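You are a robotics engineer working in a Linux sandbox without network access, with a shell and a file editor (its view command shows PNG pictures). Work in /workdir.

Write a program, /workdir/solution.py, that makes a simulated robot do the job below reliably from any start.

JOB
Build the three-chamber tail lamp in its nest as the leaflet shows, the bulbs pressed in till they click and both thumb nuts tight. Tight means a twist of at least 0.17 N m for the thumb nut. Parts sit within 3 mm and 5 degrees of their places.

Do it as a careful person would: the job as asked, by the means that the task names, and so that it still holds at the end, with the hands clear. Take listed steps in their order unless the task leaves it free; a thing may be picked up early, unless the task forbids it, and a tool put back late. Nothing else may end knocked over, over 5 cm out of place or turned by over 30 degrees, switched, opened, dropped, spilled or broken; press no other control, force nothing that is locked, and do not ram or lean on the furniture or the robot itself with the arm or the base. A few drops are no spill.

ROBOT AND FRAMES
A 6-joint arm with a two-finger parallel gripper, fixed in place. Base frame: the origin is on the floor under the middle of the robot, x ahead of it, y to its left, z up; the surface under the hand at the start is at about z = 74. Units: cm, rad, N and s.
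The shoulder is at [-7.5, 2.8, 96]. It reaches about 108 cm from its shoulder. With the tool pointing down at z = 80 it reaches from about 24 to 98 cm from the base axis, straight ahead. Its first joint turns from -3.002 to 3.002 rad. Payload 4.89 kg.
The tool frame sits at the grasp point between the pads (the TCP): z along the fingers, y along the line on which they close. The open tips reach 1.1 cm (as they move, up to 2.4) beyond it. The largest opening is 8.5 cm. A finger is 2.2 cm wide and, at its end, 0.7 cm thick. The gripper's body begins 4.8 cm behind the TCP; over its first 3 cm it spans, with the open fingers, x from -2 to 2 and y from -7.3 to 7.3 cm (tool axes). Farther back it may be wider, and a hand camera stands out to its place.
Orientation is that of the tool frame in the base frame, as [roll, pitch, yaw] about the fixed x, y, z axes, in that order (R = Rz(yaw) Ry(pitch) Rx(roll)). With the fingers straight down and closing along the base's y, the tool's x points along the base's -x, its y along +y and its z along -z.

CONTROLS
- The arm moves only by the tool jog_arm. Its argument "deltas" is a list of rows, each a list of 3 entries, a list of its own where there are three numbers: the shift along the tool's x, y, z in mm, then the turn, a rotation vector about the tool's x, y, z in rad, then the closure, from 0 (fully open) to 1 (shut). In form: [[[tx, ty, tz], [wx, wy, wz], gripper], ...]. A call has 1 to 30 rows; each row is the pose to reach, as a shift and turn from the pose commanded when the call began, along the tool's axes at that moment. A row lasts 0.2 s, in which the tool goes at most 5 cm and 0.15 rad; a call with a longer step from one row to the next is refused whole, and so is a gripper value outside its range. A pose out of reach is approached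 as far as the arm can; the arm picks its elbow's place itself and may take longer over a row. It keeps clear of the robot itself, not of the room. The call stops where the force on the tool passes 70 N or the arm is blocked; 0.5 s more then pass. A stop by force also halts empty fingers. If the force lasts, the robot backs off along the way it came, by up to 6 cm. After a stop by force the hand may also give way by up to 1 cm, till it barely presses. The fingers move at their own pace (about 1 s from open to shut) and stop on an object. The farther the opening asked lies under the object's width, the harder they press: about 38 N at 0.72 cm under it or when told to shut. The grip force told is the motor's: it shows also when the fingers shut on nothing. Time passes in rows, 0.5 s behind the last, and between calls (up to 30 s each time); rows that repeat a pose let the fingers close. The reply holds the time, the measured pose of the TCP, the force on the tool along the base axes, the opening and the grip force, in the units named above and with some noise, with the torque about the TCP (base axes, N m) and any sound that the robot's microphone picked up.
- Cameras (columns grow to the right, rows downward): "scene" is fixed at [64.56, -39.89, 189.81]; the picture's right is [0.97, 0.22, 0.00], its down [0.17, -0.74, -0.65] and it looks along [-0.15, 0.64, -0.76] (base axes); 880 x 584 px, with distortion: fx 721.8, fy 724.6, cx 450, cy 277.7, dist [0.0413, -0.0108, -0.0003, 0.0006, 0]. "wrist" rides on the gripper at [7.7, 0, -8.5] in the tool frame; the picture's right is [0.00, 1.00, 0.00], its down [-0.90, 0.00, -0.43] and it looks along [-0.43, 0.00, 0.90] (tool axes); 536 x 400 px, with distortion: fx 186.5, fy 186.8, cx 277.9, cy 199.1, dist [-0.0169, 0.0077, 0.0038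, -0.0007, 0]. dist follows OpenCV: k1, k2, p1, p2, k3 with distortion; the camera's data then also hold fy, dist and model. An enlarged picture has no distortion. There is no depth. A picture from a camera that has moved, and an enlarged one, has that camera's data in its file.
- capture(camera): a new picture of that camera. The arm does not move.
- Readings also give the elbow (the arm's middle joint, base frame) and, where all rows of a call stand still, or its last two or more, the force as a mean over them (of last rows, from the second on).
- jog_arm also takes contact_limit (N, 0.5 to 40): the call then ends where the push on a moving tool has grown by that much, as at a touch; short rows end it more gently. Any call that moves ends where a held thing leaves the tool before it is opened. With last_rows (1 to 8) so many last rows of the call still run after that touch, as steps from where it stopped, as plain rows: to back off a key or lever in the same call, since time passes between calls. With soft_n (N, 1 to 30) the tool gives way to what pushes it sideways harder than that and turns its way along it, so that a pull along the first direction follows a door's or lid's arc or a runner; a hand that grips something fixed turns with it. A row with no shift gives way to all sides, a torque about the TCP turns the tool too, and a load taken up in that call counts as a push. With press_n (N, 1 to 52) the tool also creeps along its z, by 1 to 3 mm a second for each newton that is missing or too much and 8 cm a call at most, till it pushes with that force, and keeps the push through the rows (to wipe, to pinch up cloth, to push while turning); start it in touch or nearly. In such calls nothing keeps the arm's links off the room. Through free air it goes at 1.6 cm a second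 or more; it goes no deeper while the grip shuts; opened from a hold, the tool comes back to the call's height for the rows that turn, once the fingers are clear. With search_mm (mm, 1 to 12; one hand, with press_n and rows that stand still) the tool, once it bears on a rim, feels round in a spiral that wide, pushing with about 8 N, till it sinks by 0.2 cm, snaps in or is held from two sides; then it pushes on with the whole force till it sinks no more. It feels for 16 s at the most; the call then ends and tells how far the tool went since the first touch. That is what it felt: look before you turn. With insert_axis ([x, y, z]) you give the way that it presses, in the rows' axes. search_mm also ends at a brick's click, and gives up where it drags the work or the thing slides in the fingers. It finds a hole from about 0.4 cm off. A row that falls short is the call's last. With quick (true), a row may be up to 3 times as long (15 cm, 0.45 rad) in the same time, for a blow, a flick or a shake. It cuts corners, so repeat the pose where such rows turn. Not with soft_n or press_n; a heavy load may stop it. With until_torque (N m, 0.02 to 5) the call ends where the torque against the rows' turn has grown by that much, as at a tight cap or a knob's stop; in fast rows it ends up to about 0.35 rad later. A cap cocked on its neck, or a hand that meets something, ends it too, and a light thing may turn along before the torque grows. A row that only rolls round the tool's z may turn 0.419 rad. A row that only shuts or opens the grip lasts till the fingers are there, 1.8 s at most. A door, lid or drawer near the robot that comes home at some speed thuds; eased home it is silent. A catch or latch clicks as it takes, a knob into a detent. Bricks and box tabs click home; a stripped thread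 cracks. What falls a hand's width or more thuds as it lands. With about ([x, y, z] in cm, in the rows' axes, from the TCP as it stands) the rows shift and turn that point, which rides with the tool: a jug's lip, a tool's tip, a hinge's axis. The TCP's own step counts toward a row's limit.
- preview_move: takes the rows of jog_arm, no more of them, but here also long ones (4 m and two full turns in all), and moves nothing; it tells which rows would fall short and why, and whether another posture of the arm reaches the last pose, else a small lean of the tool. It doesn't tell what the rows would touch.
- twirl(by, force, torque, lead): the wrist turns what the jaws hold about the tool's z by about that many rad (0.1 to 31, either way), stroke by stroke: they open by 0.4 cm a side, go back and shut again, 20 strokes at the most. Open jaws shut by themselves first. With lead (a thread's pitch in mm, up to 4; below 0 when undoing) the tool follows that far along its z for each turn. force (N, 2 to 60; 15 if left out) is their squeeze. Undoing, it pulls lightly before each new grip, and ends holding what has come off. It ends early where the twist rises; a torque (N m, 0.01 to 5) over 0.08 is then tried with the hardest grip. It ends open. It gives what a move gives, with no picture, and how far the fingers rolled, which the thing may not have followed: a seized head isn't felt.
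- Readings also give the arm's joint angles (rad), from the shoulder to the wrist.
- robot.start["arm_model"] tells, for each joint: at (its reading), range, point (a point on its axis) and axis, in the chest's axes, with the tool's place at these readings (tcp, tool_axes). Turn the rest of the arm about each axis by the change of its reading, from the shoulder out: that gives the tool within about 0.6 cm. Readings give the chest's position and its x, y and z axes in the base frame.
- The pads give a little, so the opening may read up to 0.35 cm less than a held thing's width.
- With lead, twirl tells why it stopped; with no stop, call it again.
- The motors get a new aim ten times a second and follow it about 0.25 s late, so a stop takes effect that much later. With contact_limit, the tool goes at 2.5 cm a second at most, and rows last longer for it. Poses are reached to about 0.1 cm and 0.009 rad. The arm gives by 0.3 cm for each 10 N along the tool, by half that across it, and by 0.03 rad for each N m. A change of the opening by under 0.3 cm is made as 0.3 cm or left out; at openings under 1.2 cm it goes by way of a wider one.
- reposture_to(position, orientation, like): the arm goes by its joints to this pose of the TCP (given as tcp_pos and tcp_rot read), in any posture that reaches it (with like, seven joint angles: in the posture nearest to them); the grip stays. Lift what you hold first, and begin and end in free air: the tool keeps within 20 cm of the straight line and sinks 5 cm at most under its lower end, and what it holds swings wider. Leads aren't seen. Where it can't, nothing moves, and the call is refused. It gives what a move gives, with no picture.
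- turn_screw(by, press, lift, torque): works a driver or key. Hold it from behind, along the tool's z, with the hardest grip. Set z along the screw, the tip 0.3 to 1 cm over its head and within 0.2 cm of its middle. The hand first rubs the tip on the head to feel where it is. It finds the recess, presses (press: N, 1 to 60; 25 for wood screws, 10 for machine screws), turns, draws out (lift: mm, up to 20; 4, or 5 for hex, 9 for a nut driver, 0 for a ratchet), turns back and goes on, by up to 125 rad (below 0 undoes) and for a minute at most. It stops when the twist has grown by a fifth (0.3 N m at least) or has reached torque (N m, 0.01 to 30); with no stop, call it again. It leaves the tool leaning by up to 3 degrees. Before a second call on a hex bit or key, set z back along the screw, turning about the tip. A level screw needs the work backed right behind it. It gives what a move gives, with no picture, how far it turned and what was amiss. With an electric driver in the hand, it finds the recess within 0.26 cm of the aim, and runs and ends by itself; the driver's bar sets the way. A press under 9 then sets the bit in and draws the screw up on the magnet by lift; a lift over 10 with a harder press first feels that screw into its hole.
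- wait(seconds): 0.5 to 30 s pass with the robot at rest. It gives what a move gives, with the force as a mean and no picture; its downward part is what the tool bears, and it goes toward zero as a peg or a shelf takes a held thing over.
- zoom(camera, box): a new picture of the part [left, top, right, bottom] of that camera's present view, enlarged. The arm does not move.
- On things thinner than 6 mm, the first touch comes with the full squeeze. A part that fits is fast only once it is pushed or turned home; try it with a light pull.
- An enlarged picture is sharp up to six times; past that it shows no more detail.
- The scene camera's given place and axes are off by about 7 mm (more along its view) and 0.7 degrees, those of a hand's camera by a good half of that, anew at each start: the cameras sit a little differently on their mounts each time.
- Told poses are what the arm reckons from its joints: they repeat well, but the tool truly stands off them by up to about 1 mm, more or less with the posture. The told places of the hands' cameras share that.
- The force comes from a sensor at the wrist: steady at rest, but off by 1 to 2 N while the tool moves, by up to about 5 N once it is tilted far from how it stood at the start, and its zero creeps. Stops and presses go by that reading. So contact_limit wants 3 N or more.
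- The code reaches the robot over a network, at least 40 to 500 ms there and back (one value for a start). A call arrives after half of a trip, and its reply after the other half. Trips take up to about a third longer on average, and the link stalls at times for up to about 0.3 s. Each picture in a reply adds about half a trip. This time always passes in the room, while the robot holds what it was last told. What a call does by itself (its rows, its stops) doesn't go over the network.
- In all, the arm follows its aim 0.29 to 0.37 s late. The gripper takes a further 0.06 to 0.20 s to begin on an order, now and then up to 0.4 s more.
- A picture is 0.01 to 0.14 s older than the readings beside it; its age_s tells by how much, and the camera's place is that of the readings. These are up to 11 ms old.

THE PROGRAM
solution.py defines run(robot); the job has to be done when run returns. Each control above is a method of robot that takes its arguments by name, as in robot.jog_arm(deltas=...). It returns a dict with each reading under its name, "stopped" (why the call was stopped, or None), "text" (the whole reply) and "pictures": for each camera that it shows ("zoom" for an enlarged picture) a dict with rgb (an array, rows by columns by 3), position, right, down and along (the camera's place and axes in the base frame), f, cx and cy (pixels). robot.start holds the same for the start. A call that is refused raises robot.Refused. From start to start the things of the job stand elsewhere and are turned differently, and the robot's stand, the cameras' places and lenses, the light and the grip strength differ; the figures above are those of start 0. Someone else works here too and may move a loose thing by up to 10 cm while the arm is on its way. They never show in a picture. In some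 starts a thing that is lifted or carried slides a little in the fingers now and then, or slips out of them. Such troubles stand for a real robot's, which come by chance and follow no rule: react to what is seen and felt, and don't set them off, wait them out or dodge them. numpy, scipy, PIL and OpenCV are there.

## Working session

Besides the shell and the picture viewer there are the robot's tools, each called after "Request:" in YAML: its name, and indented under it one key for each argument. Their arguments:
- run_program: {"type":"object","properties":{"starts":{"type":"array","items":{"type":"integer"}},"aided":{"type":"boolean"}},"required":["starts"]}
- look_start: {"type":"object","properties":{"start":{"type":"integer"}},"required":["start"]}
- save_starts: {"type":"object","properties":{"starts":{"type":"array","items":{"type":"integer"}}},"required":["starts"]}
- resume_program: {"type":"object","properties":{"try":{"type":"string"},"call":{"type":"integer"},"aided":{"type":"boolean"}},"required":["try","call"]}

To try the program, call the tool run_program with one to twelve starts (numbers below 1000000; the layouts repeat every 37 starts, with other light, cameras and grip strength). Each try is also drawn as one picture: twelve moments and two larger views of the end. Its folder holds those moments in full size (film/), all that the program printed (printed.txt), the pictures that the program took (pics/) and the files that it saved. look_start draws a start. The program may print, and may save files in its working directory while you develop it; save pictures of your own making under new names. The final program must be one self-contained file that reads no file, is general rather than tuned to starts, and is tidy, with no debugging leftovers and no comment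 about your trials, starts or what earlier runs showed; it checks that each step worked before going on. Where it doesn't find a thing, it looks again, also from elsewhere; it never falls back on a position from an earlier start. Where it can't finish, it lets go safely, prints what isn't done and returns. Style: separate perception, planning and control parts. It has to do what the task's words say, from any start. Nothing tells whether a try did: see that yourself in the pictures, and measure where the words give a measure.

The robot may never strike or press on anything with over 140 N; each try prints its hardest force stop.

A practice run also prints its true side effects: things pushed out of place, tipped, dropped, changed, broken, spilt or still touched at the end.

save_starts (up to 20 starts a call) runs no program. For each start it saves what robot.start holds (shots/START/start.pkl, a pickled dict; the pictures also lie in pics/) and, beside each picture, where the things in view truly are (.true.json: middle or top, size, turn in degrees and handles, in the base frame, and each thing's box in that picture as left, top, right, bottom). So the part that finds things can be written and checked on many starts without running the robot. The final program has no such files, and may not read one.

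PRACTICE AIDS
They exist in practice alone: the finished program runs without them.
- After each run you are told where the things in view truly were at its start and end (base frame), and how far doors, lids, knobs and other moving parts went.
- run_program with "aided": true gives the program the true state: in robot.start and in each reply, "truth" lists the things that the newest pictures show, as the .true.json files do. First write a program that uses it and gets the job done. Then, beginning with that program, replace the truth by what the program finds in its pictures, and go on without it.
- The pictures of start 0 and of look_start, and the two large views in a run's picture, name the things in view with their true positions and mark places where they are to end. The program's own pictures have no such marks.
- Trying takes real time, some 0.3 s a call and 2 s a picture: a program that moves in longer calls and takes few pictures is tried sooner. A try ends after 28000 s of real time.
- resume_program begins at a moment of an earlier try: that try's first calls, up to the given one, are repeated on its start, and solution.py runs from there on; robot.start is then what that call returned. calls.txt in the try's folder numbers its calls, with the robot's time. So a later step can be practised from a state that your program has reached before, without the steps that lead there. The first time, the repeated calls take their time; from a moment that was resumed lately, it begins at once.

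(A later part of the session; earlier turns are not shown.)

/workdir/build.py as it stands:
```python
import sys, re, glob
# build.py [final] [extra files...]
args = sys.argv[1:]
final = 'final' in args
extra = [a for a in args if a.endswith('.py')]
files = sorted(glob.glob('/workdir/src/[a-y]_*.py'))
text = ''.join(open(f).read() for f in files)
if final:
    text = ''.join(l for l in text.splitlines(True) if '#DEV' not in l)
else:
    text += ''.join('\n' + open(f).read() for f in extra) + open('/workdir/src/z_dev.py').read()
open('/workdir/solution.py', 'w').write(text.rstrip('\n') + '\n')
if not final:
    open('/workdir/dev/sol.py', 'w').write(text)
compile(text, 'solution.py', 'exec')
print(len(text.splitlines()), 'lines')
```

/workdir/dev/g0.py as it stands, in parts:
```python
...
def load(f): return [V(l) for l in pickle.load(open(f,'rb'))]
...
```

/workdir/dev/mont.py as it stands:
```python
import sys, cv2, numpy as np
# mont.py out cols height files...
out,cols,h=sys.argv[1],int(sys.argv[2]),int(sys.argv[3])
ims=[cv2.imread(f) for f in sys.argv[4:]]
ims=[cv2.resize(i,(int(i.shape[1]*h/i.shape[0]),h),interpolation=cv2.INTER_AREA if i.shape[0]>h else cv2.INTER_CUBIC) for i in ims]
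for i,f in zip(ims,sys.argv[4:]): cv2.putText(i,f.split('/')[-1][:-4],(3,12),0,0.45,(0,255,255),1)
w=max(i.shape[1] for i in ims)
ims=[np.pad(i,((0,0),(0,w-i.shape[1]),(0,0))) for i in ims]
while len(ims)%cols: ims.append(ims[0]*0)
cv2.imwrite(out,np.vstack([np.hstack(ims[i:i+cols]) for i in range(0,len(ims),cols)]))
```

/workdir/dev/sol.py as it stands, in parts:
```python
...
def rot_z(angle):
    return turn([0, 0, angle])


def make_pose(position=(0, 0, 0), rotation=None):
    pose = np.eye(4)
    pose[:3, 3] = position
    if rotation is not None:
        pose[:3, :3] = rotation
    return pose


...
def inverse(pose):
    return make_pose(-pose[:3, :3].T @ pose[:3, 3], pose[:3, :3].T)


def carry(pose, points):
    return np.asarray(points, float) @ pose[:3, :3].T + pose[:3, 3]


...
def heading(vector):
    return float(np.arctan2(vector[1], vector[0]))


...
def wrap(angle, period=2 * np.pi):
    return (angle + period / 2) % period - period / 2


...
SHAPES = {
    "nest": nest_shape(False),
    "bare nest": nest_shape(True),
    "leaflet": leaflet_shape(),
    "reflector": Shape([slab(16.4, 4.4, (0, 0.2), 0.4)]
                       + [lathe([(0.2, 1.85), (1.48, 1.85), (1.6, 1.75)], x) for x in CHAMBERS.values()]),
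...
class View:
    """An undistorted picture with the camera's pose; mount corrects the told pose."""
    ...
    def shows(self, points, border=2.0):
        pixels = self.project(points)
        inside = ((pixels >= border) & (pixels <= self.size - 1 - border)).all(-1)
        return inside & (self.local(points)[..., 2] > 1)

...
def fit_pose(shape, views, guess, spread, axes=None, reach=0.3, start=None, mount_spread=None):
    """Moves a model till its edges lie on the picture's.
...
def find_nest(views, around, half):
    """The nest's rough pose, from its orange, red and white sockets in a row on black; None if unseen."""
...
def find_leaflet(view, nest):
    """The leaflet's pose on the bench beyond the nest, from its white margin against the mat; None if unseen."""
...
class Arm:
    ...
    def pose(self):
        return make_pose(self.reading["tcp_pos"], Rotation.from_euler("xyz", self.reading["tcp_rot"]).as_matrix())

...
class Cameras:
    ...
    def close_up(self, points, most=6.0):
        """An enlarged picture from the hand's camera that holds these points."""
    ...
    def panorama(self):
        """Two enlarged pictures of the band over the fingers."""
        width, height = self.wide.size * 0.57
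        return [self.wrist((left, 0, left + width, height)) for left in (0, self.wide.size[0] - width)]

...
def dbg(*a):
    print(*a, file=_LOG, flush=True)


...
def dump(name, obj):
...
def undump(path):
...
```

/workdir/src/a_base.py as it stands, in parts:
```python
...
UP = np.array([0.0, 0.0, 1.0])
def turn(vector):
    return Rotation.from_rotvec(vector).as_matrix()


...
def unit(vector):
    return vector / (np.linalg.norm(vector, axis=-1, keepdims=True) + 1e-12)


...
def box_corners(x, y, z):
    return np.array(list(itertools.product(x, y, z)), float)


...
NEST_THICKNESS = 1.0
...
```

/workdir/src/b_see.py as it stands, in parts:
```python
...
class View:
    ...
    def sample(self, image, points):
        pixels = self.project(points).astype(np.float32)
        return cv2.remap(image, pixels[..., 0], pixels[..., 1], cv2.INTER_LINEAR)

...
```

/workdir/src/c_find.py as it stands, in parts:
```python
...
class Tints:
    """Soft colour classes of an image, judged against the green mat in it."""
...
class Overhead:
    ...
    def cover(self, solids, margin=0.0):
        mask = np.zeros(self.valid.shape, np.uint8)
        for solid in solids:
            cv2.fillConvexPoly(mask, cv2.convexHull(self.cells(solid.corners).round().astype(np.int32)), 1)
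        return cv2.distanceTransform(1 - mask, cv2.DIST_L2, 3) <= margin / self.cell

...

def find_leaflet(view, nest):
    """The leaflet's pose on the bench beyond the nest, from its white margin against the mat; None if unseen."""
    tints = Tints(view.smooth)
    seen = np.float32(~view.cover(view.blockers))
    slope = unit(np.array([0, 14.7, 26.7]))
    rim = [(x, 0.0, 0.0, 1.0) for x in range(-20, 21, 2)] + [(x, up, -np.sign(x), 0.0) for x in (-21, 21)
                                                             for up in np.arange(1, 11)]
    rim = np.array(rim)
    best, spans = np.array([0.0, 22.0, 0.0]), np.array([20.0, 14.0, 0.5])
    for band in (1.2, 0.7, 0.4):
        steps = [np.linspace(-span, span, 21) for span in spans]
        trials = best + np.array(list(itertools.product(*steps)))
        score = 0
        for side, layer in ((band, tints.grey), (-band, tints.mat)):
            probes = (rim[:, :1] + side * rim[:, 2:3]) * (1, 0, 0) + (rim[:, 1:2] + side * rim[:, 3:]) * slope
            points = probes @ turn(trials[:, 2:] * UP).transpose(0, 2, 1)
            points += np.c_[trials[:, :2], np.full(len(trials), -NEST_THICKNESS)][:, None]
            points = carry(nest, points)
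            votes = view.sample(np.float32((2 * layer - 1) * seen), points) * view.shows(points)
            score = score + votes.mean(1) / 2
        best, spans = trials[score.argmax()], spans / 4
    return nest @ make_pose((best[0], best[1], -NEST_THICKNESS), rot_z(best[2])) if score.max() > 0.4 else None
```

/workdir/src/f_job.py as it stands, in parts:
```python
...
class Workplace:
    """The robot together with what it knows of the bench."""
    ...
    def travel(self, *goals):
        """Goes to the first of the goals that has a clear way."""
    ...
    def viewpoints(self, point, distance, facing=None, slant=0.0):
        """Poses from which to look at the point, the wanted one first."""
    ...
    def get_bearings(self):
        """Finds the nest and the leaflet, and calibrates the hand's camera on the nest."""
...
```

```bash
cd /workdir; cat src/e_ctl.py src/f_job.py src/z_dev.py dev/r_survey.py; cat runs/005_start5/log.txt | cut -c1-200; ls runs/005_start5 runs/005_start13
```

```text
# ======================================================================================
# Control
# ======================================================================================

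class Setback(Exception):
    """A step did not work out; it may be tried again."""


class Arm:
    """Moves the tool to poses in the base frame and keeps the newest readings."""
    MAX_ROWS = 30

    def __init__(self, robot):
        self.robot = robot
        self.reading = robot.start
        self.asked_opening = FULL_OPENING

    @property
    def pose(self):
        return make_pose(self.reading["tcp_pos"], Rotation.from_euler("xyz", self.reading["tcp_rot"]).as_matrix())

    @property
    def opening(self):
        return float(np.clip(self.reading["grip_width"], 0, FULL_OPENING))

    @property
    def force(self):
        return np.array(self.reading["ft_force"], float)

    @property
    def clicked(self):
        return "click" in self.reading["text"].lower()

    def jog(self, poses, **options):
        """One call through the poses; tells why it stopped, or None."""
        here = inverse(self.pose)
        closure = float(np.clip(1 - self.asked_opening / FULL_OPENING, 0, 1))
        steps = [here @ pose for pose in poses]
        rows = [[(10 * step[:3, 3]).tolist(), turn_vector(step[:3, :3]).tolist(), closure] for step in steps]
        self.reading = self.robot.jog_arm(deltas=rows, **options)
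        return self.reading["stopped"]

    def follow(self, poses):
        """Goes along a way through free air."""
        for first in range(0, len(poses), self.MAX_ROWS):
            stop = self.jog(poses[first:first + self.MAX_ROWS])
            if stop:
                raise Setback(f"the move was stopped: {stop}")

    def line(self, goal, step=1.5):
        turning = np.linalg.norm(turn_vector(self.pose[:3, :3].T @ goal[:3, :3]))
        count = max(np.linalg.norm(goal[:3, 3] - self.pose[:3, 3]) / step, turning / 0.1, 1)
        return straight(self.pose, goal, int(np.ceil(count)))

    def move(self, goal, step=1.5):
        self.follow(self.line(goal, step) + [goal])

    def shift(self, offset, step=1.5):
        self.move(shifted(self.pose, offset), step)

    def settle(self, goal):
        """Moves to the goal and takes out what error the readings still show."""
        for _ in range(4):
            self.move(goal)
            error = inverse(goal) @ self.pose
            if np.linalg.norm(error[:3, 3]) < 0.03 and np.linalg.norm(turn_vector(error[:3, :3])) < 0.003:
                break

    def feel(self, goal, limit, step=0.3):
        """Goes straight to the goal unless something pushes back by limit N; tells whether it was stopped."""
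        step = max(step, np.linalg.norm(goal[:3, 3] - self.pose[:3, 3]) / (self.MAX_ROWS - 2))
        return bool(self.jog(self.line(goal, step) + [goal], contact_limit=limit))

    def press(self, force, direction, rows=8, **options):
        """Pushes along a direction of the base frame with this force."""
        axis = (self.pose[:3, :3].T @ direction).tolist()
        return self.jog([self.pose] * rows, press_n=force, insert_axis=axis, **options)

    def grip(self, opening):
        self.asked_opening = float(np.clip(opening, 0, FULL_OPENING))
        self.jog([self.pose] * 3)

    def rest(self, seconds=0.5):
        self.reading = self.robot.wait(seconds=seconds)

    def twirl(self, **options):
        self.reading = self.robot.twirl(**options)
        self.asked_opening = self.opening


class Cameras:
    """Takes pictures. The hand camera's views carry the calibrated mount and the hand's own outline."""

    def __init__(self, robot, arm):
        self.robot, self.arm = robot, arm
        self.mount = np.eye(4)
        self.wide = View(robot.start["pictures"]["wrist"])

    def wrist(self, box=None):
        if box is None:
            picture = self.robot.capture(camera="wrist")["pictures"]["wrist"]
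        else:
            picture = self.robot.zoom(camera="wrist", box=[int(round(edge)) for edge in box])["pictures"]["zoom"]
        view = View(picture, self.mount)
        view.blockers = [solid.at(self.arm.pose) for solid in hand_solids(self.arm.opening)[:7]]
        return view

    def close_up(self, points, most=6.0):
        """An enlarged picture from the hand's camera that holds these points."""
        self.wide.pose = self.arm.pose @ CAMERA_IN_TOOL @ self.mount
        size = self.wide.size
        pixels = np.clip(self.wide.project(points), 0, size)
        half = size / 2 * np.clip(((np.ptp(pixels, axis=0) + 10) / size).max(), 1 / most, 1)
        middle = np.clip((pixels.min(0) + pixels.max(0)) / 2, half, size - half)
        return self.wrist(np.r_[middle - half, middle + half])

    def panorama(self):
        """Two enlarged pictures of the band over the fingers."""
        width, height = self.wide.size * 0.57
        return [self.wrist((left, 0, left + width, height)) for left in (0, self.wide.size[0] - width)]

    def scene(self):
        return View(self.robot.capture(camera="scene")["pictures"]["scene"])


# ======================================================================================
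# The job: getting to know the bench
# ======================================================================================

class Workplace:
    """The robot together with what it knows of the bench."""

    def __init__(self, robot):
        self.arm = Arm(robot)
        self.cameras = Cameras(robot, self.arm)
        self.kinematics = Kinematics(robot.start)
        self.router = Router(self.kinematics)
        self.first_view = View(robot.start["pictures"]["scene"])
        self.nest = None
        self.leaflet = None
        self.things = []
        self.clutter = []
        self.load = None

    @property
    def table_z(self):
        return self.nest.pose[2, 3] - NEST_THICKNESS

    def on_nest(self, x=0.0, y=0.0, z=0.0):
        return self.nest.pose @ make_pose((x, y, z))

    def obstacles(self, *ignored):
        things = [thing for thing in (self.nest, self.leaflet, *self.things) if thing and thing not in ignored]
        return [solid for thing in things for solid in thing.bulk()] + self.clutter

    def clearance(self, *ignored):
        return Clearance(self.obstacles(*ignored), self.table_z)

    def route(self, goal):
        opening = max(self.arm.opening, self.arm.asked_opening)
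        return self.router.route(self.arm.pose, goal, self.clearance(), opening, self.load)

    def travel(self, *goals):
        """Goes to the first of the goals that has a clear way."""
        clearance = self.clearance()
        for goal, reachable in zip(goals, self.kinematics.reaches(goals)):
            if reachable and (len(goals) == 1 or clearance.of_hand([goal], self.arm.opening, self.load) > 1):
                way = self.route(goal)
                if way:
                    self.arm.follow(way)
                    return goal
        raise Setback("there is no clear way")

    def viewpoints(self, point, distance, facing=None, slant=0.0):
        """Poses from which to look at the point, the wanted one first."""
        outward = heading(self.kinematics.outward(point))
        facing = outward if facing is None else facing
        options = [(facing + swivel, slant + more, distance * farther)
                   for more, farther in ((0, 1), (0.2, 1), (0.4, 1.1), (0.6, 1.3), (0.8, 1.6))
                   for swivel in (0, wrap(outward - facing), 0.5, -0.5, 1.0, -1.0)]
        return [viewpoint(point, reach, direction, lean) for direction, lean, reach in options]

    def get_bearings(self):
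        """Finds the nest and the leaflet, and calibrates the hand's camera on the nest."""
        ahead = (50, 0)
        rough = find_nest([self.first_view], ahead, 85)
        self.nest = Thing("bare nest", rough)
        self.leaflet = Thing("leaflet", find_leaflet(self.first_view, rough))
        facing = heading(rough[:3, 1])
        self.travel(*self.viewpoints(carry(rough, (0, -2, 2)), 27, facing))
        view = self.cameras.wrist()
        rough = find_nest([view], rough[:3, 3], 25)
        dbg("rough", brief(rough), "leaflet", brief(self.leaflet.pose))  #DEV
        self.nest.pose = rough
        self.leaflet.pose = find_leaflet(view, rough)
        dbg("leaflet", brief(self.leaflet.pose))  #DEV
        show("leaflet", [view], [(self.leaflet.shape, self.leaflet.pose)])  #DEV
        middle = carry(rough, (0, 0, 2))
        views = [self.cameras.close_up(carry(rough, box_corners((-16, 16), (-5, 5), (0,))))]
        for swivel, distance, slant in ((-1.45, 19, 0.1), (-0.5, 15, 0.75), (0, 15, 0.1), (0.5, 15, 0.75),
                                        (1.45, 19, 0.1)):
            self.travel(*self.viewpoints(middle, distance, facing + swivel, slant))
            views.append(self.cameras.close_up(carry(rough, box_corners((-9, 9), (-5, 5), (1,)))))
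        dump("calib", (views, rough))  #DEV
        self.cameras.mount, self.nest.pose, support = calibrate_mount(views, rough)
        dbg("mount", self.cameras.mount[:3, 3], turn_vector(self.cameras.mount[:3, :3]), brief(self.nest.pose), support)  #DEV
        show("calib", views[:3], [(self.nest.shape, self.nest.pose)])  #DEV




import pickle as _pk, time as _time, sys as _sys, traceback as _tb
_LOG = open("log.txt", "w") if __name__ != "sol" else _sys.stdout
np.set_printoptions(precision=3, suppress=True, linewidth=200)


def dbg(*a):
    print(*a, file=_LOG, flush=True)


class Recorder:
    def __init__(self, robot):
        self._r, self.start, self.Refused, self.n, self.truth, self.t = robot, robot.start, robot.Refused, 0, {}, 0

    def __getattr__(self, name):
        def call(**kw):
            r = getattr(self._r, name)(**kw)
            self.n += 1
            if "truth" in r:
                self.last_truth = r["truth"]
            if "tcp_pos" in r:
                skip = ("time", "tcp_", "ft_", "grip", "joint", "elbow", "chest")
                extra = [l for l in r["text"].split("\n") if not l.startswith(skip)]
                o = {k: v for k, v in kw.items() if k not in ("deltas", "insert_axis")}
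                dbg(f"  #{self.n} t{r['time']} {name[:5]}{len(kw.get('deltas', ''))}", o or "", r["tcp_pos"], "F", r["ft_force"], "T", r["ft_torque"], "w", r["grip_width"], r["gripper_force"], *extra)
            return r
        return call


_shots = [0]


def show(tag, views, items):
    """items: (shape, pose)"""
    ims = []
    for v in views:
        im = np.ascontiguousarray(v.rgb[..., ::-1])
        for k, (shape, pose) in enumerate(items):
            for u in v.project(visible_edges(v, shape, pose)[0]):
                cv2.circle(im, (int(u[0] * 8), int(u[1] * 8)), 6, ((255, 0, 255), (0, 255, 255), (255, 255, 0))[k % 3], -1, cv2.LINE_AA, 3)
        ims.append(cv2.copyMakeBorder(im, 0, 600 - im.shape[0], 0, 0, 0)[:max(w.rgb.shape[0] for w in views)])
    _shots[0] += 1
    f = f"ov{_shots[0]:03d}_{tag.replace(' ', '_')}.jpg"
    cv2.imwrite(f, np.hstack(ims), [1, 88])
    dbg("  >", f)
    return f


def dump(name, obj):
    def slim(o):
        if isinstance(o, View):
            return ("view", {k: v for k, v in o.__dict__.items() if k not in ("smooth", "blockers")}, [(s.corners, s.planes) for s in o.blockers])
        if isinstance(o, Thing):
            return ("thing", dict(o.__dict__))
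        if isinstance(o, (list, tuple)):
            return type(o)(slim(x) for x in o)
        if isinstance(o, dict):
            return {k: slim(x) for k, x in o.items()}
        return o
    _pk.dump(slim(obj), open(name + ".pkl", "wb"))


def undump(path):
    def fat(o):
        if isinstance(o, tuple) and len(o) and isinstance(o[0], str) and o[0] == "view":
            v = View.__new__(View)
            v.__dict__.update(o[1])
            v.smooth = cv2.GaussianBlur(v.rgb.astype(np.float32), (0, 0), 0.8)
            v.blockers = [Solid(*s) for s in o[2]]
            return v
        if isinstance(o, tuple) and len(o) and isinstance(o[0], str) and o[0] == "thing":
            return Thing(**o[1])
        if isinstance(o, (list, tuple)):
            return type(o)(fat(x) for x in o)
        if isinstance(o, dict):
            return {k: fat(x) for k, x in o.items()}
        return o
    return fat(_pk.load(open(path, "rb")))


def brief(pose):
    return f"{pose[:3, 3].round(3)} z{pose[:3, 2].round(3)} h{np.degrees(heading(pose[:3, 0])):.2f}"


_run = run


def run(robot):
    try:
        _run(Recorder(robot))
    except Exception:
        dbg(_tb.format_exc())
        raise
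def run(robot):
    w = Workplace(robot)
    w.get_bearings()
    out = []
    for x, y in ((-36, -6), (-36, 12), (0, 0), (36, 12), (36, -6)):
        p = carry(w.nest.pose, (x, y, 0))
        w.travel(*w.viewpoints(p, 32, heading(w.nest.pose[:3, 1])))
        out.append((p, w.cameras.panorama(), robot.last_truth))
    close = []
    T = {(t['name'], tuple(t['centre'])): t for o in out for t in o[2]}
    for t in T.values():
        if 'wedge' in t['name']:
            p = np.array(t['centre'])
            w.travel(*w.viewpoints(p, 14, None, 0.3))
            close.append((t, w.cameras.close_up(p + box_corners((-3, 3), (-3, 3), (0,)))))
    dump("survey", dict(out=out, nest=w.nest, leaflet=w.leaflet, close=close))
  #1 t3.3 jog_a10  [50.93, 55.54, 94.5] F [-0.5, 0.0, 0.2] T [0.0, -0.06, 0.0] w 8.51 0.1
rough [44.5  52.25 75.  ] z[ 0. -0.  1.] h-45.00 leaflet [63.388 67.218 74.   ] z[0. 0. 1.] h-61.95
leaflet [59.835 67.409 74.   ] z[0. 0. 1.] h-62.19
  > ov001_leaflet.jpg
  #4 t7.6 jog_a13  [48.69, 48.72, 87.07] F [0.3, -0.1, 0.5] T [0.01, 0.05, 0.01] w 8.51 0.1
  #6 t11.1 jog_a12  [45.38, 52.52, 85.39] F [-1.2, 1.0, 0.3] T [-0.13, -0.15, -0.05] w 8.51 0.1
  #8 t13.9 jog_a9  [48.72, 56.22, 83.08] F [-0.2, 0.7, 0.1] T [-0.11, -0.04, 0.01] w 8.51 0.1
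  #10 t16.8 jog_a9  [44.87, 53.22, 85.4] F [1.1, 1.0, -0.4] T [-0.09, 0.05, 0.07] w 8.51 0.0
  #12 t20.2 jog_a12  [41.25, 56.59, 87.08] F [0.0, 0.2, -0.2] T [-0.02, 0.0, 0.0] w 8.51 0.0
   calib view [44.646 52.116 75.826] z[ 0.01  -0.001  1.   ] h-44.97 0.87
   calib view [44.724 52.649 75.729] z[-0.007  0.006  1.   ] h-44.96 0.94
   calib view [44.273 52.092 75.244] z[0.018 0.015 1.   ] h-44.92 0.89
   calib view [44.685 51.989 75.693] z[ 0.001 -0.002  1.   ] h-45.04 0.89
   calib view [44.767 51.546 75.309] z[ 0.002 -0.001  1.   ] h-44.88 0.79
   calib view [45.274 51.827 75.744] z[0.007 0.007 1.   ] h-44.93 0.92
mount [0.098 0.165 0.796] [-0.001 -0.009 -0.002] [45.051 52.283 75.047] z[-0.  0.  1.] h-45.10 0.8420233317856629
  > ov002_calib.jpg
  #14 t24.5 jog_a13  [19.9, 78.1, 97.34] F [-0.1, 0.4, 0.7] T [-0.03, -0.03, 0.01] w 8.51 0.2
  #17 t27.1 jog_a6  [25.33, 83.4, 101.3] F [-0.2, 0.0, 0.1] T [-0.02, -0.05, 0.01] w 8.51 0.0
  #20 t31.0 jog_a13  [49.61, 56.84, 97.48] F [-0.5, 0.4, 0.2] T [-0.09, -0.05, 0.01] w 8.51 0.0
  #23 t34.7 jog_a12  [77.51, 41.46, 97.67] F [-0.2, 0.8, 0.2] T [-0.11, -0.01, 0.01] w 8.51 0.0
  #26 t38.0 jog_a10  [70.73, 27.08, 97.44] F [-0.2, 0.7, 0.5] T [-0.07, -0.01, 0.01] w 8.51 0.0
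  #29 t44.9 jog_a28  [4.94, 84.02, 81.18] F [0.0, -0.1, -0.2] T [0.03, -0.01, 0.02] w 8.51 0.1
  #31 t47.9 jog_a10  [31.36, 92.3, 82.04] F [0.1, 0.2, 0.0] T [-0.05, -0.04, 0.03] w 8.51 0.1
  #33 t51.0 jog_a10  [46.63, 70.38, 81.2] F [0.4, 0.7, 0.4] T [-0.12, 0.06, 0.02] w 8.51 0.1
runs/005_start13:
calls.txt
film
film.png
log.txt
pics
printed.txt
solution.py

runs/005_start5:
calib.pkl
calls.txt
film
film.png
log.txt
ov001_leaflet.jpg
ov002_calib.jpg
pics
printed.txt
solution.py
survey.pkl
```

View /workdir/runs/005_start5/ov002_calib.jpg

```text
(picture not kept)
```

```bash
cd /workdir; cat runs/005_start13/log.txt | cut -c1-200 | head -8; ls runs/005_start13/pics; python3 dev/mont.py dev/v.png 2 420 runs/005_start13/pics/*.png; python3 -c "
import json
for t in json.load(open('shots/5/pics/000_scene.true.json')): print(t)
" | cut -c1-220
```

```text
  #1 t3.1 jog_a9  [59.1, 51.38, 94.47] F [1.4, -1.1, 0.4] T [0.18, 0.18, -0.03] w 8.52 0.0
rough [55.25 48.75 75.  ] z[ 0. -0.  1.] h-45.00 leaflet [69.638 61.888 74.   ] z[0. 0. 1.] h-49.83
Traceback (most recent call last):
  File "solution.py", line 1163, in run
    _run(Recorder(robot))
    ~~~~^^^^^^^^^^^^^^^^^
  File "solution.py", line 1059, in run
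    w.get_bearings()
000_scene.json
000_scene.png
000_wrist.json
000_wrist.png
002_wrist.json
002_wrist.png
time_s
things
```

View /workdir/dev/v.png

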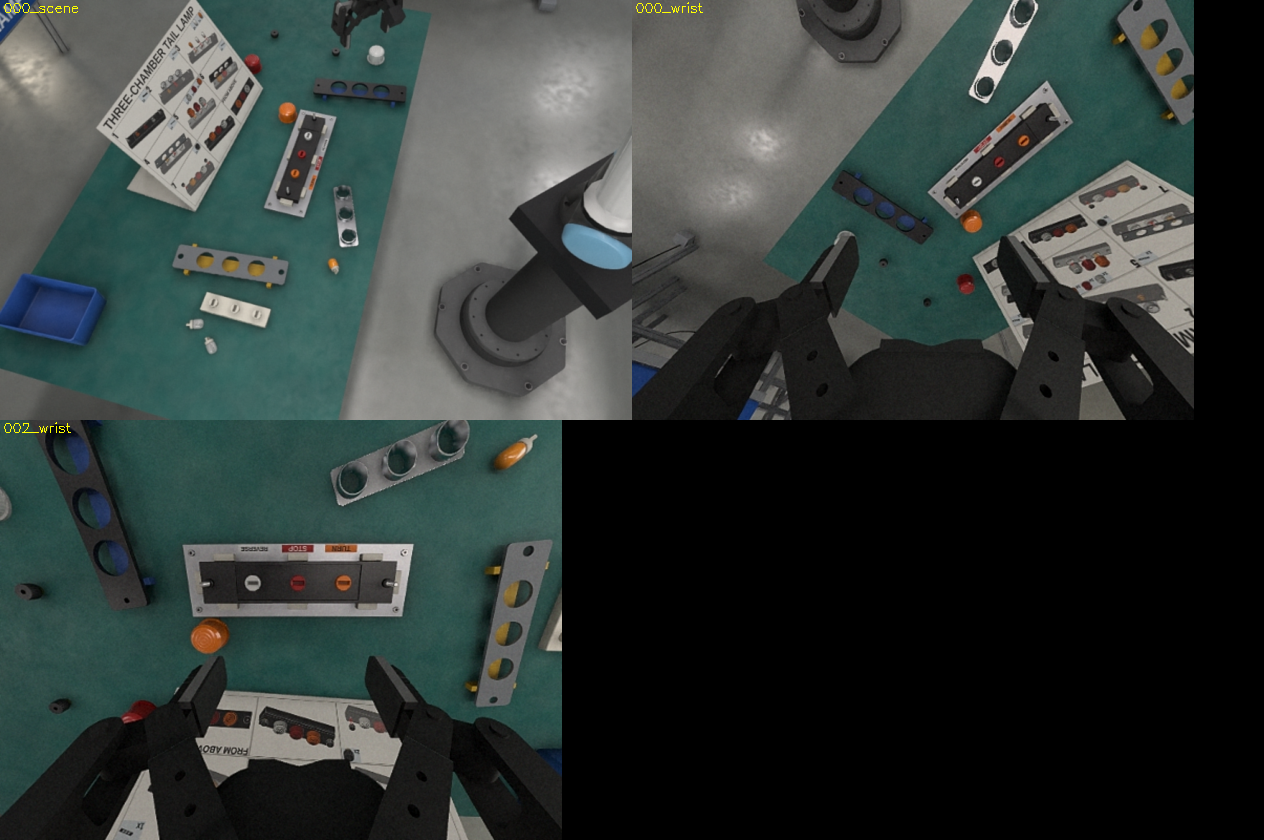

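```bash
cd /workdir; cat > dev/t2.py <<'E'
import sys; sys.path.insert(0,'/workdir/dev')
from sol import *
d=undump(sys.argv[1]+'/survey.pkl')
rows=[]
for p,views,truth in d['out']:
    rows.append(np.hstack([v.rgb[...,::-1] for v in views[::-1]][::-1]))
im=np.vstack(rows[:3]); im2=np.vstack(rows[3:]+[rows[0]*0])
cv2.imwrite('dev/v.png',cv2.resize(np.hstack([im,im2]),None,fx=.8,fy=.8,interpolation=cv2.INTER_AREA))
print(d['out'][0][2][:3])
E
python3 dev/t2.py runs/005_start5
```

```text
[{'name': 'triple reflector', 'centre': [30.1, 49.9, 74.8], 'size': [16.4, 4.4, 1.6], 'yaw': 105.0, 'tilt': 0, 'foot_top_z': [74.0, 75.6]}, {'name': 'lamp gasket', 'centre': [20.7, 67.0, 75.6], 'size': [26.0, 5.6, 0.4], 'yaw': 72.0, 'tilt': 0, 'foot_top_z': [75.4, 75.8]}, {'name': 'lamp bezel', 'centre': [56.6, 27.5, 75.8], 'size': [26.0, 5.6, 0.8], 'yaw': 73.0, 'tilt': 0, 'foot_top_z': [75.4, 76.2]}]
```

View /workdir/dev/v.png

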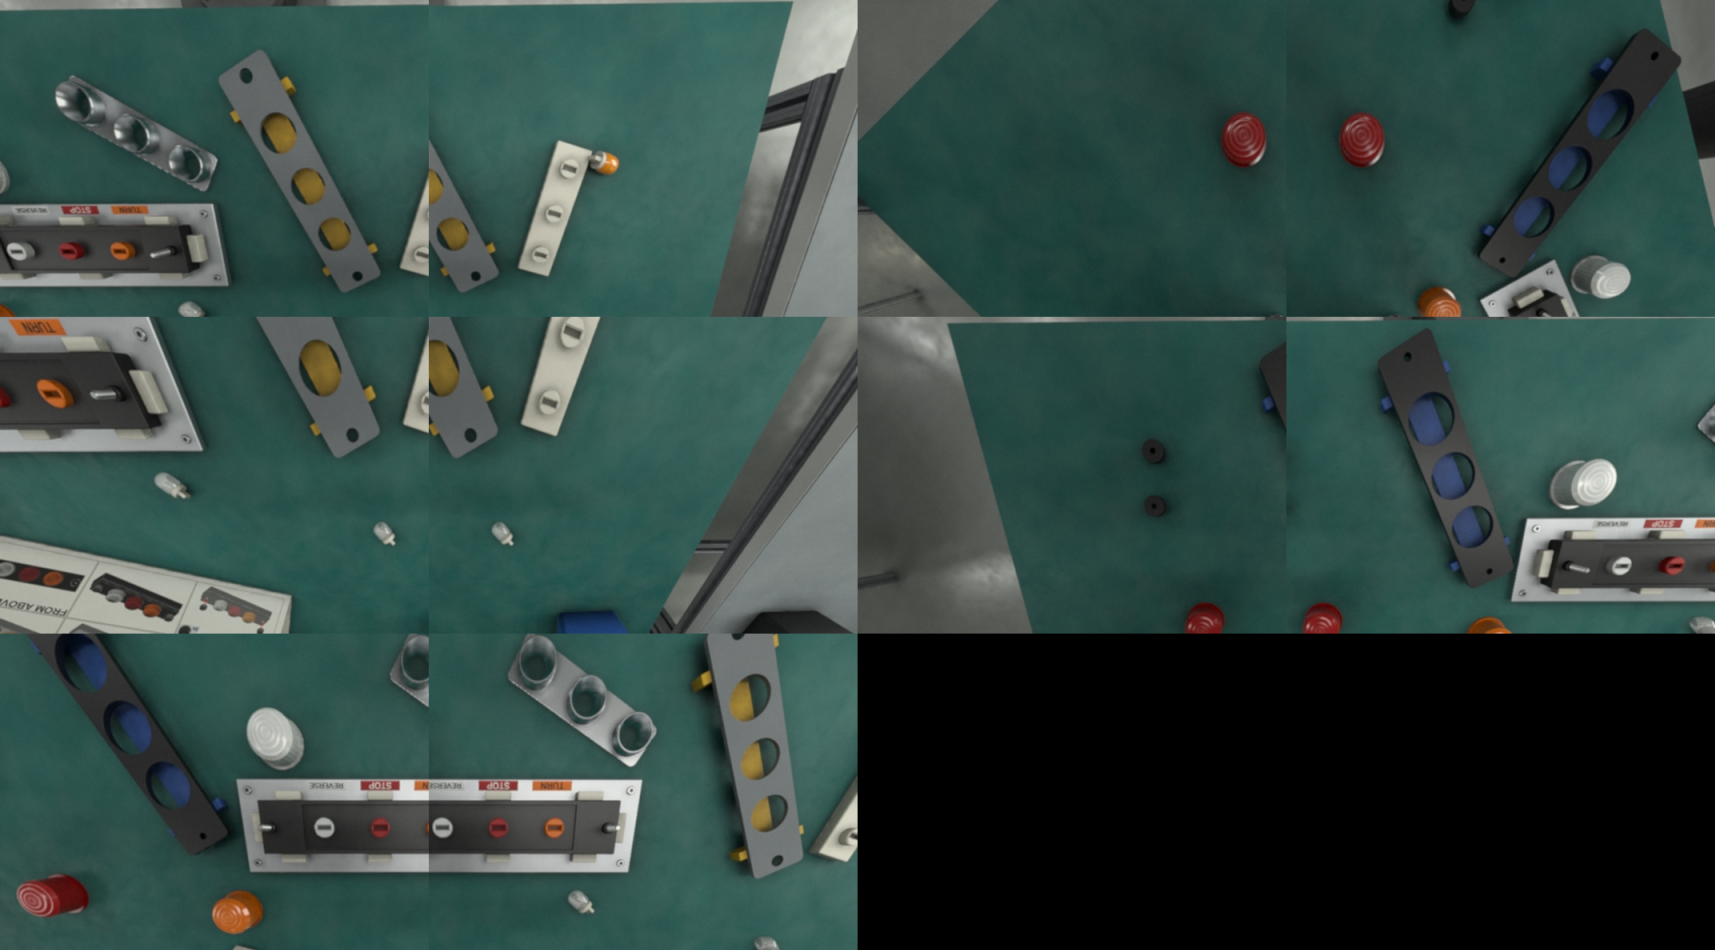

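```bash
cd /workdir; cat > dev/t3.py <<'E'
import sys,json,pickle; sys.path.insert(0,'/workdir/dev')
from sol import *
for s in range(20):
    st=pickle.load(open(f'shots/{s}/start.pkl','rb'))
    T={t['name']:t for t in json.load(open(f'shots/{s}/pics/000_scene.true.json'))['things']}
    v=View(st['pictures']['scene'])
    n=find_nest([v],(50,0),85); l=find_leaflet(v,n)
    h=T['lamp housing']; 
    a=np.radians(h['yaw']); a+=np.pi*np.round(wrap(heading(n[:3,0])-a)/np.pi)
    N=make_pose((*h['centre'][:2],75),rot_z(a))
    L=N@inverse(n)@l
    t=T['leaflet']
    print(s,carry(inverse(L),t['centre']).round(1),round(np.degrees(wrap(np.radians(t['yaw'])-heading(L[:3,0]),np.pi/2)),1),t['size'], round(np.degrees(wrap(heading(n[:3,0])-a)),1), carry(inverse(l),t['centre']).round(1))
E
python3 dev/t3.py
```

```text
Traceback (most recent call last):
  File "/workdir/dev/t3.py", line 8, in <module>
    h=T['lamp housing'];
      ~^^^^^^^^^^^^^^^^
KeyError: 'lamp housing'
```

```bash
cd /workdir; sed -i "s|T={t\['name'\]:t for t in json.load(open(f'shots/{s}/pics/000_scene.true.json'))\['things'\]}|T={t['name']:t for c in ('scene','wrist') for t in json.load(open(f'shots/{s}/pics/000_{c}.true.json'))['things']}\n    if 'lamp housing' not in T or 'leaflet' not in T: print(s,'missing'); continue|" dev/t3.py; python3 dev/t3.py
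```

```text
0 missing
1 missing
2 missing
3 missing
4 missing
5 missing
6 missing
7 [-0.9  9.5 13.3] 0.6 [42.0, 19.3, 26.5] 1.6 [-0.4  8.8 13.3]
8 missing
9 missing
10 missing
11 missing
12 missing
13 missing
14 missing
15 missing
16 missing
17 missing
18 missing
19 missing
```

```bash
cd /workdir; python3 -c "
import json
for c in ('scene','wrist'):
  for t in json.load(open(f'shots/5/pics/000_{c}.true.json'))['things']: print(c,str(t)[:170])
"
```

```text
scene {'name': 'triple reflector', 'centre': [30.1, 49.9, 74.8], 'size': [16.4, 4.4, 1.6], 'yaw': 105.0, 'tilt': 0, 'foot_top_z': [74.0, 75.6], 'box': [416, 236, 499, 293]}
scene {'name': 'lamp gasket', 'centre': [20.7, 67.0, 75.6], 'size': [26.0, 5.6, 0.4], 'yaw': 72.0, 'tilt': 0, 'foot_top_z': [75.4, 75.8], 'box': [311, 315, 458, 344]}
scene {'name': 'lamp bezel', 'centre': [56.6, 27.5, 75.8], 'size': [26.0, 5.6, 0.8], 'yaw': 73.0, 'tilt': 0, 'foot_top_z': [75.4, 76.2], 'box': [456, 111, 583, 137]}
scene {'name': 'orange lens', 'centre': [65.3, 46.8, 75.8], 'size': [5.1, 5.0, 3.6], 'yaw': -72.0, 'tilt': 0, 'foot_top_z': [74.0, 77.6], 'box': [406, 104, 431, 131]}
scene {'name': 'red lens', 'centre': [79.7, 29.4, 75.8], 'size': [5.1, 5.0, 3.6], 'yaw': 40.0, 'tilt': 0, 'foot_top_z': [74.0, 77.6], 'box': [462, 36, 485, 62]}
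scene {'name': 'white lens', 'centre': [46.8, 38.4, 75.8], 'size': [5.1, 5.0, 3.6], 'yaw': 73.0, 'tilt': 0, 'foot_top_z': [74.0, 77.6], 'box': [473, 162, 498, 190]}
scene {'name': 'orange wedge bulb', 'centre': [5.0, 79.3, 75.3], 'size': [2.0, 2.0, 3.5], 'yaw': 115.0, 'tilt': 113, 'foot_top_z': [73.7, 77.0], 'box': [332, 423, 351, 442]}
scene {'name': 'clear wedge bulb', 'centre': [30.4, 89.0, 75.0], 'size': [2.0, 2.0, 3.5], 'yaw': -178.0, 'tilt': 94, 'foot_top_z': [73.6, 76.4], 'box': [243, 314, 264, 326]}
scene {'name': 'clear wedge bulb', 'centre': [44.2, 66.2, 75.0], 'size': [2.0, 2.0, 3.5], 'yaw': -170.0, 'tilt': 94, 'foot_top_z': [73.6, 76.4], 'box': [347, 218, 364, 231]}
scene {'name': 'thumb nut', 'centre': [72.8, 15.4, 74.8], 'size': [2.4, 2.4, 1.7], 'yaw': -53.0, 'tilt': 0, 'foot_top_z': [74.0, 75.7]}
scene {'name': 'thumb nut', 'centre': [68.6, 11.8, 74.8], 'size': [2.4, 2.4, 1.7], 'yaw': -16.0, 'tilt': 0, 'foot_top_z': [74.0, 75.7], 'box': [562, 61, 570, 68]}
scene {'name': 'lamp housing', 'centre': [45.3, 52.3, 77.5], 'size': [26.0, 5.6, 4.9], 'yaw': -45.0, 'tilt': 0, 'foot_top_z': [75.0, 79.9], 'box': [377, 142, 463, 257]}
scene {'name': 'blue parts rest', 'centre': [56.6, 27.5, 74.7], 'size': [7.2, 20.2, 1.4], 'yaw': -17.0, 'tilt': 0, 'foot_top_z': [74.0, 75.4], 'box': [471, 111, 569, 144]}
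wrist {'name': 'triple reflector', 'centre': [30.1, 49.9, 74.8], 'size': [16.4, 4.4, 1.6], 'yaw': 105.0, 'tilt': 0, 'foot_top_z': [74.0, 75.6], 'box': [324, 62, 425, 117]}
wrist {'name': 'lamp gasket', 'centre': [20.7, 67.0, 75.6], 'size': [26.0, 5.6, 0.4], 'yaw': 72.0, 'tilt': 0, 'foot_top_z': [75.4, 75.8], 'box': [421, -10, 563, 70]}
wrist {'name': 'lamp bezel', 'centre': [56.6, 27.5, 75.8], 'size': [26.0, 5.6, 0.8], 'yaw': 73.0, 'tilt': 0, 'foot_top_z': [75.4, 76.2], 'box': [192, 197, 309, 248]}
wrist {'name': 'orange lens', 'centre': [65.3, 46.8, 75.8], 'size': [5.1, 5.0, 3.6], 'yaw': -72.0, 'tilt': 0, 'foot_top_z': [74.0, 77.6], 'box': [320, 241, 343, 265]}
wrist {'name': 'red lens', 'centre': [79.7, 29.4, 75.8], 'size': [5.1, 5.0, 3.6], 'yaw': 40.0, 'tilt': 0, 'foot_top_z': [74.0, 77.6], 'box': [255, 282, 273, 303]}
wrist {'name': 'white lens', 'centre': [46.8, 38.4, 75.8], 'size': [5.1, 5.0, 3.6], 'yaw': 73.0, 'tilt': 0, 'foot_top_z': [74.0, 77.6], 'box': [290, 168, 314, 196]}
wrist {'name': 'orange wedge bulb', 'centre': [5.0, 79.3, 75.3], 'size': [2.0, 2.0, 3.5], 'yaw': 115.0, 'tilt': 113, 'foot_top_z': [73.7, 77.0]}
wrist {'name': 'clear wedge bulb', 'centre': [30.4, 89.0, 75.0], 'size': [2.0, 2.0, 3.5], 'yaw': -178.0, 'tilt': 94, 'foot_top_z': [73.6, 76.4]}
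wrist {'name': 'clear wedge bulb', 'centre': [44.2, 66.2, 75.0], 'size': [2.0, 2.0, 3.5], 'yaw': -170.0, 'tilt': 94, 'foot_top_z': [73.6, 76.4], 'box': [428, 165, 451, 175]}
wrist {'name': 'thumb nut', 'centre': [72.8, 15.4, 74.8], 'size': [2.4, 2.4, 1.7], 'yaw': -53.0, 'tilt': 0, 'foot_top_z': [74.0, 75.7], 'box': [206, 268, 216, 278]}
wrist {'name': 'thumb nut', 'centre': [68.6, 11.8, 74.8], 'size': [2.4, 2.4, 1.7], 'yaw': -16.0, 'tilt': 0, 'foot_top_z': [74.0, 75.7]}
wrist {'name': 'lamp housing', 'centre': [45.3, 52.3, 77.5], 'size': [26.0, 5.6, 4.9], 'yaw': -45.0, 'tilt': 0, 'foot_top_z': [75.0, 79.9], 'box': [313, 116, 447, 227]}
wrist {'name': 'blue parts rest', 'centre': [56.6, 27.5, 74.7], 'size': [7.2, 20.2, 1.4], 'yaw': -17.0, 'tilt': 0, 'foot_top_z': [74.0, 75.4], 'box': [206, 195, 299, 245]}
```

```bash
cd /workdir; cat > dev/t4.py <<'E'
import sys,json,pickle; sys.path.insert(0,'/workdir/dev')
from sol import *
d=undump(sys.argv[1]+'/survey.pkl')
K={'reflector':'reflector','gasket':'gasket','bezel':'bezel','lens':'lens','nut':'nut','housing':'bare nest'}
for p,views,truth in d['out']:
    print(p)
    for t in truth:
        k=K.get(t['name'].split()[-1])
        if not k: continue
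        g=make_pose((*t['centre'][:2],t['foot_top_z'][0]),rot_z(np.radians(t['yaw'])))
        if not any(v.shows(g[:3,3]) for v in views): continue
        f,s=fit_pose(SHAPES[k],views,g,(1,1,.01,1e-3,1e-3,.1),reach=.4)
        print('  ',t['name'],t['centre'],(f[:3,3]-g[:3,3]).round(2),round(np.degrees(wrap(heading(f[:3,0])-heading(g[:3,0]))),1),round(s,2))
E
python3 dev/t4.py runs/005_start5; cat runs/005_start5/printed.txt | tail -5
```

```text
[15.389 73.547 75.046]
   triple reflector [30.1, 49.9, 74.8] [-0.09 -0.15  0.  ] -0.4 0.71
   lamp gasket [20.7, 67.0, 75.6] [-0.09 -0.05  0.01] -0.5 0.92
   lamp housing [45.3, 52.3, 77.5] [-0.1  -0.14  0.  ] 0.1 0.88
[28.139 86.253 75.046]
   lamp housing [45.3, 52.3, 77.5] [-0.22 -0.14  0.  ] -0.2 0.87
[45.051 52.283 75.047]
   triple reflector [30.1, 49.9, 74.8] [-0.26 -0.06  0.  ] -0.2 0.73
   lamp gasket [20.7, 67.0, 75.6] [-0.18  0.05  0.  ] -0.6 0.84
   lamp bezel [56.6, 27.5, 75.8] [-0.23 -0.12  0.  ] -0.3 0.87
   orange lens [65.3, 46.8, 75.8] [-0.15 -0.1   0.  ] -1.2 0.74
   red lens [79.7, 29.4, 75.8] [-0.13 -0.16 -0.  ] 2.4 0.91
   white lens [46.8, 38.4, 75.8] [-0.25 -0.1   0.  ] -0.5 0.85
   lamp housing [45.3, 52.3, 77.5] [-0.25  0.01  0.01] -0.1 0.96
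[78.963 35.254 75.047]
   lamp bezel [56.6, 27.5, 75.8] [-0.28  0.05 -0.  ] -0.2 0.92
   orange lens [65.3, 46.8, 75.8] [-0.26  0.06  0.  ] -1.4 0.71
   red lens [79.7, 29.4, 75.8] [-0.26  0.01 -0.  ] -2.0 0.92
   white lens [46.8, 38.4, 75.8] [-0.37  0.06 -0.  ] -2.3 0.96
   thumb nut [72.8, 15.4, 74.8] [-0.26 -0.01 -0.  ] 0.9 0.98
[66.213 22.548 75.047]
   lamp bezel [56.6, 27.5, 75.8] [-0.21  0.01  0.  ] -0.3 0.84
   red lens [79.7, 29.4, 75.8] [-0.12  0.05  0.  ] 0.2 0.75
   white lens [46.8, 38.4, 75.8] [-0.24  0.06 -0.  ] 4.2 0.97
   thumb nut [68.6, 11.8, 74.8] [-0.23  0.01 -0.  ] 1.4 0.77
   lamp housing [45.3, 52.3, 77.5] [-0.24  0.12  0.  ] -0.0 0.89
```

```bash
cd /workdir; python3 - <<'E'
import re
p='src/c_find.py'; s=open(p).read()
i=s.index('def find_leaflet')
s=s[:i]+'''def find_leaflet(views, nest):
    """The leaflet's pose on the bench beyond the nest, from its white margin against the mat; None if unseen."""
    tints = [Tints(view.smooth) for view in views]
    free = [np.float32(~view.cover(view.blockers)) for view in views]
    slope = unit(np.array([0, 14.7, 26.7]))
    rim = np.array([(x, 0, 0, 1) for x in range(-20, 21, 2)]
                   + [(x, up, -np.sign(x), 0) for x in (-21, 21) for up in range(1, 11)], float)
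    best, spans = np.array([0.0, 22.0, 0.0]), np.array([20.0, 14.0, 0.5])
    for band in (1.2, 0.7, 0.4):
        trials = best + np.array(list(itertools.product(*[np.linspace(-span, span, 21) for span in spans])))
        score = 0
        for side, tint in ((band, "grey"), (-band, "mat")):
            probes = (rim[:, :1] + side * rim[:, 2:3]) * (1, 0, 0) + (rim[:, 1:2] + side * rim[:, 3:]) * slope
            points = probes @ turn(trials[:, 2:] * UP).transpose(0, 2, 1)
            points = carry(nest, points + np.c_[trials[:, :2], np.full(len(trials), -NEST_THICKNESS)][:, None])
            seen = [view.sample(mask, points) * view.shows(points) for view, mask in zip(views, free)]
            votes = [view.sample(2 * getattr(each, tint) - 1, points) for view, each in zip(views, tints)]
            score = score + ((np.array(votes) * seen).sum(0) / np.maximum(sum(seen), 1)).mean(1) / 2
        best, spans = trials[score.argmax()], spans / 4
    dbg("   leaflet score", score.max(), best)  #DEV
    return nest @ make_pose((best[0], best[1], -NEST_THICKNESS), rot_z(best[2])) if score.max() > 0.4 else None


'''
open(p,'w').write(s)
p='src/f_job.py'; s=open(p).read()
s=s.replace("find_leaflet(self.first_view, rough))","find_leaflet([self.first_view], rough))")
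a=s.index('        rough = find_nest([view]'); b=s.index('        middle = carry(rough')
s=s[:a]+'''        rough = find_nest([view], rough[:3, 3], 25)
        self.leaflet.pose = rough @ inverse(self.nest.pose) @ self.leaflet.pose
        self.nest.pose = rough
'''+s[b:]
open(p,'w').write(s)
E
cat > dev/r_survey.py <<'E'
def run(robot):
    w = Workplace(robot)
    w.get_bearings()
    out = []
    T = {}
    for x, y in ((-38, -8), (-36, 12), (0, -8), (0, 8), (36, 12), (38, -8)):
        p = carry(w.nest.pose, (x, y, 0))
        w.travel(*w.viewpoints(p, 32, heading(w.nest.pose[:3, 1])))
        out.append((p, w.cameras.panorama(), robot.last_truth))
        T.update({(t['name'], tuple(t['centre'])): t for t in robot.last_truth})
    T.update({(t['name'], tuple(t['centre'])): t for t in robot.start['truth']})
    close = []
    for t in T.values():
        if 'wedge' in t['name']:
            p = np.array(t['centre'])
            w.travel(*w.viewpoints(p, 14, None, 0.3))
            close.append((t, w.cameras.close_up(p + box_corners((-3, 3), (-3, 3), (0,)))))
    dump("survey", dict(out=out, nest=w.nest, leaflet=w.leaflet, close=close, truth=list(T.values())))
E
python3 build.py dev/r_survey.py
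```

```text
1164 lines
```

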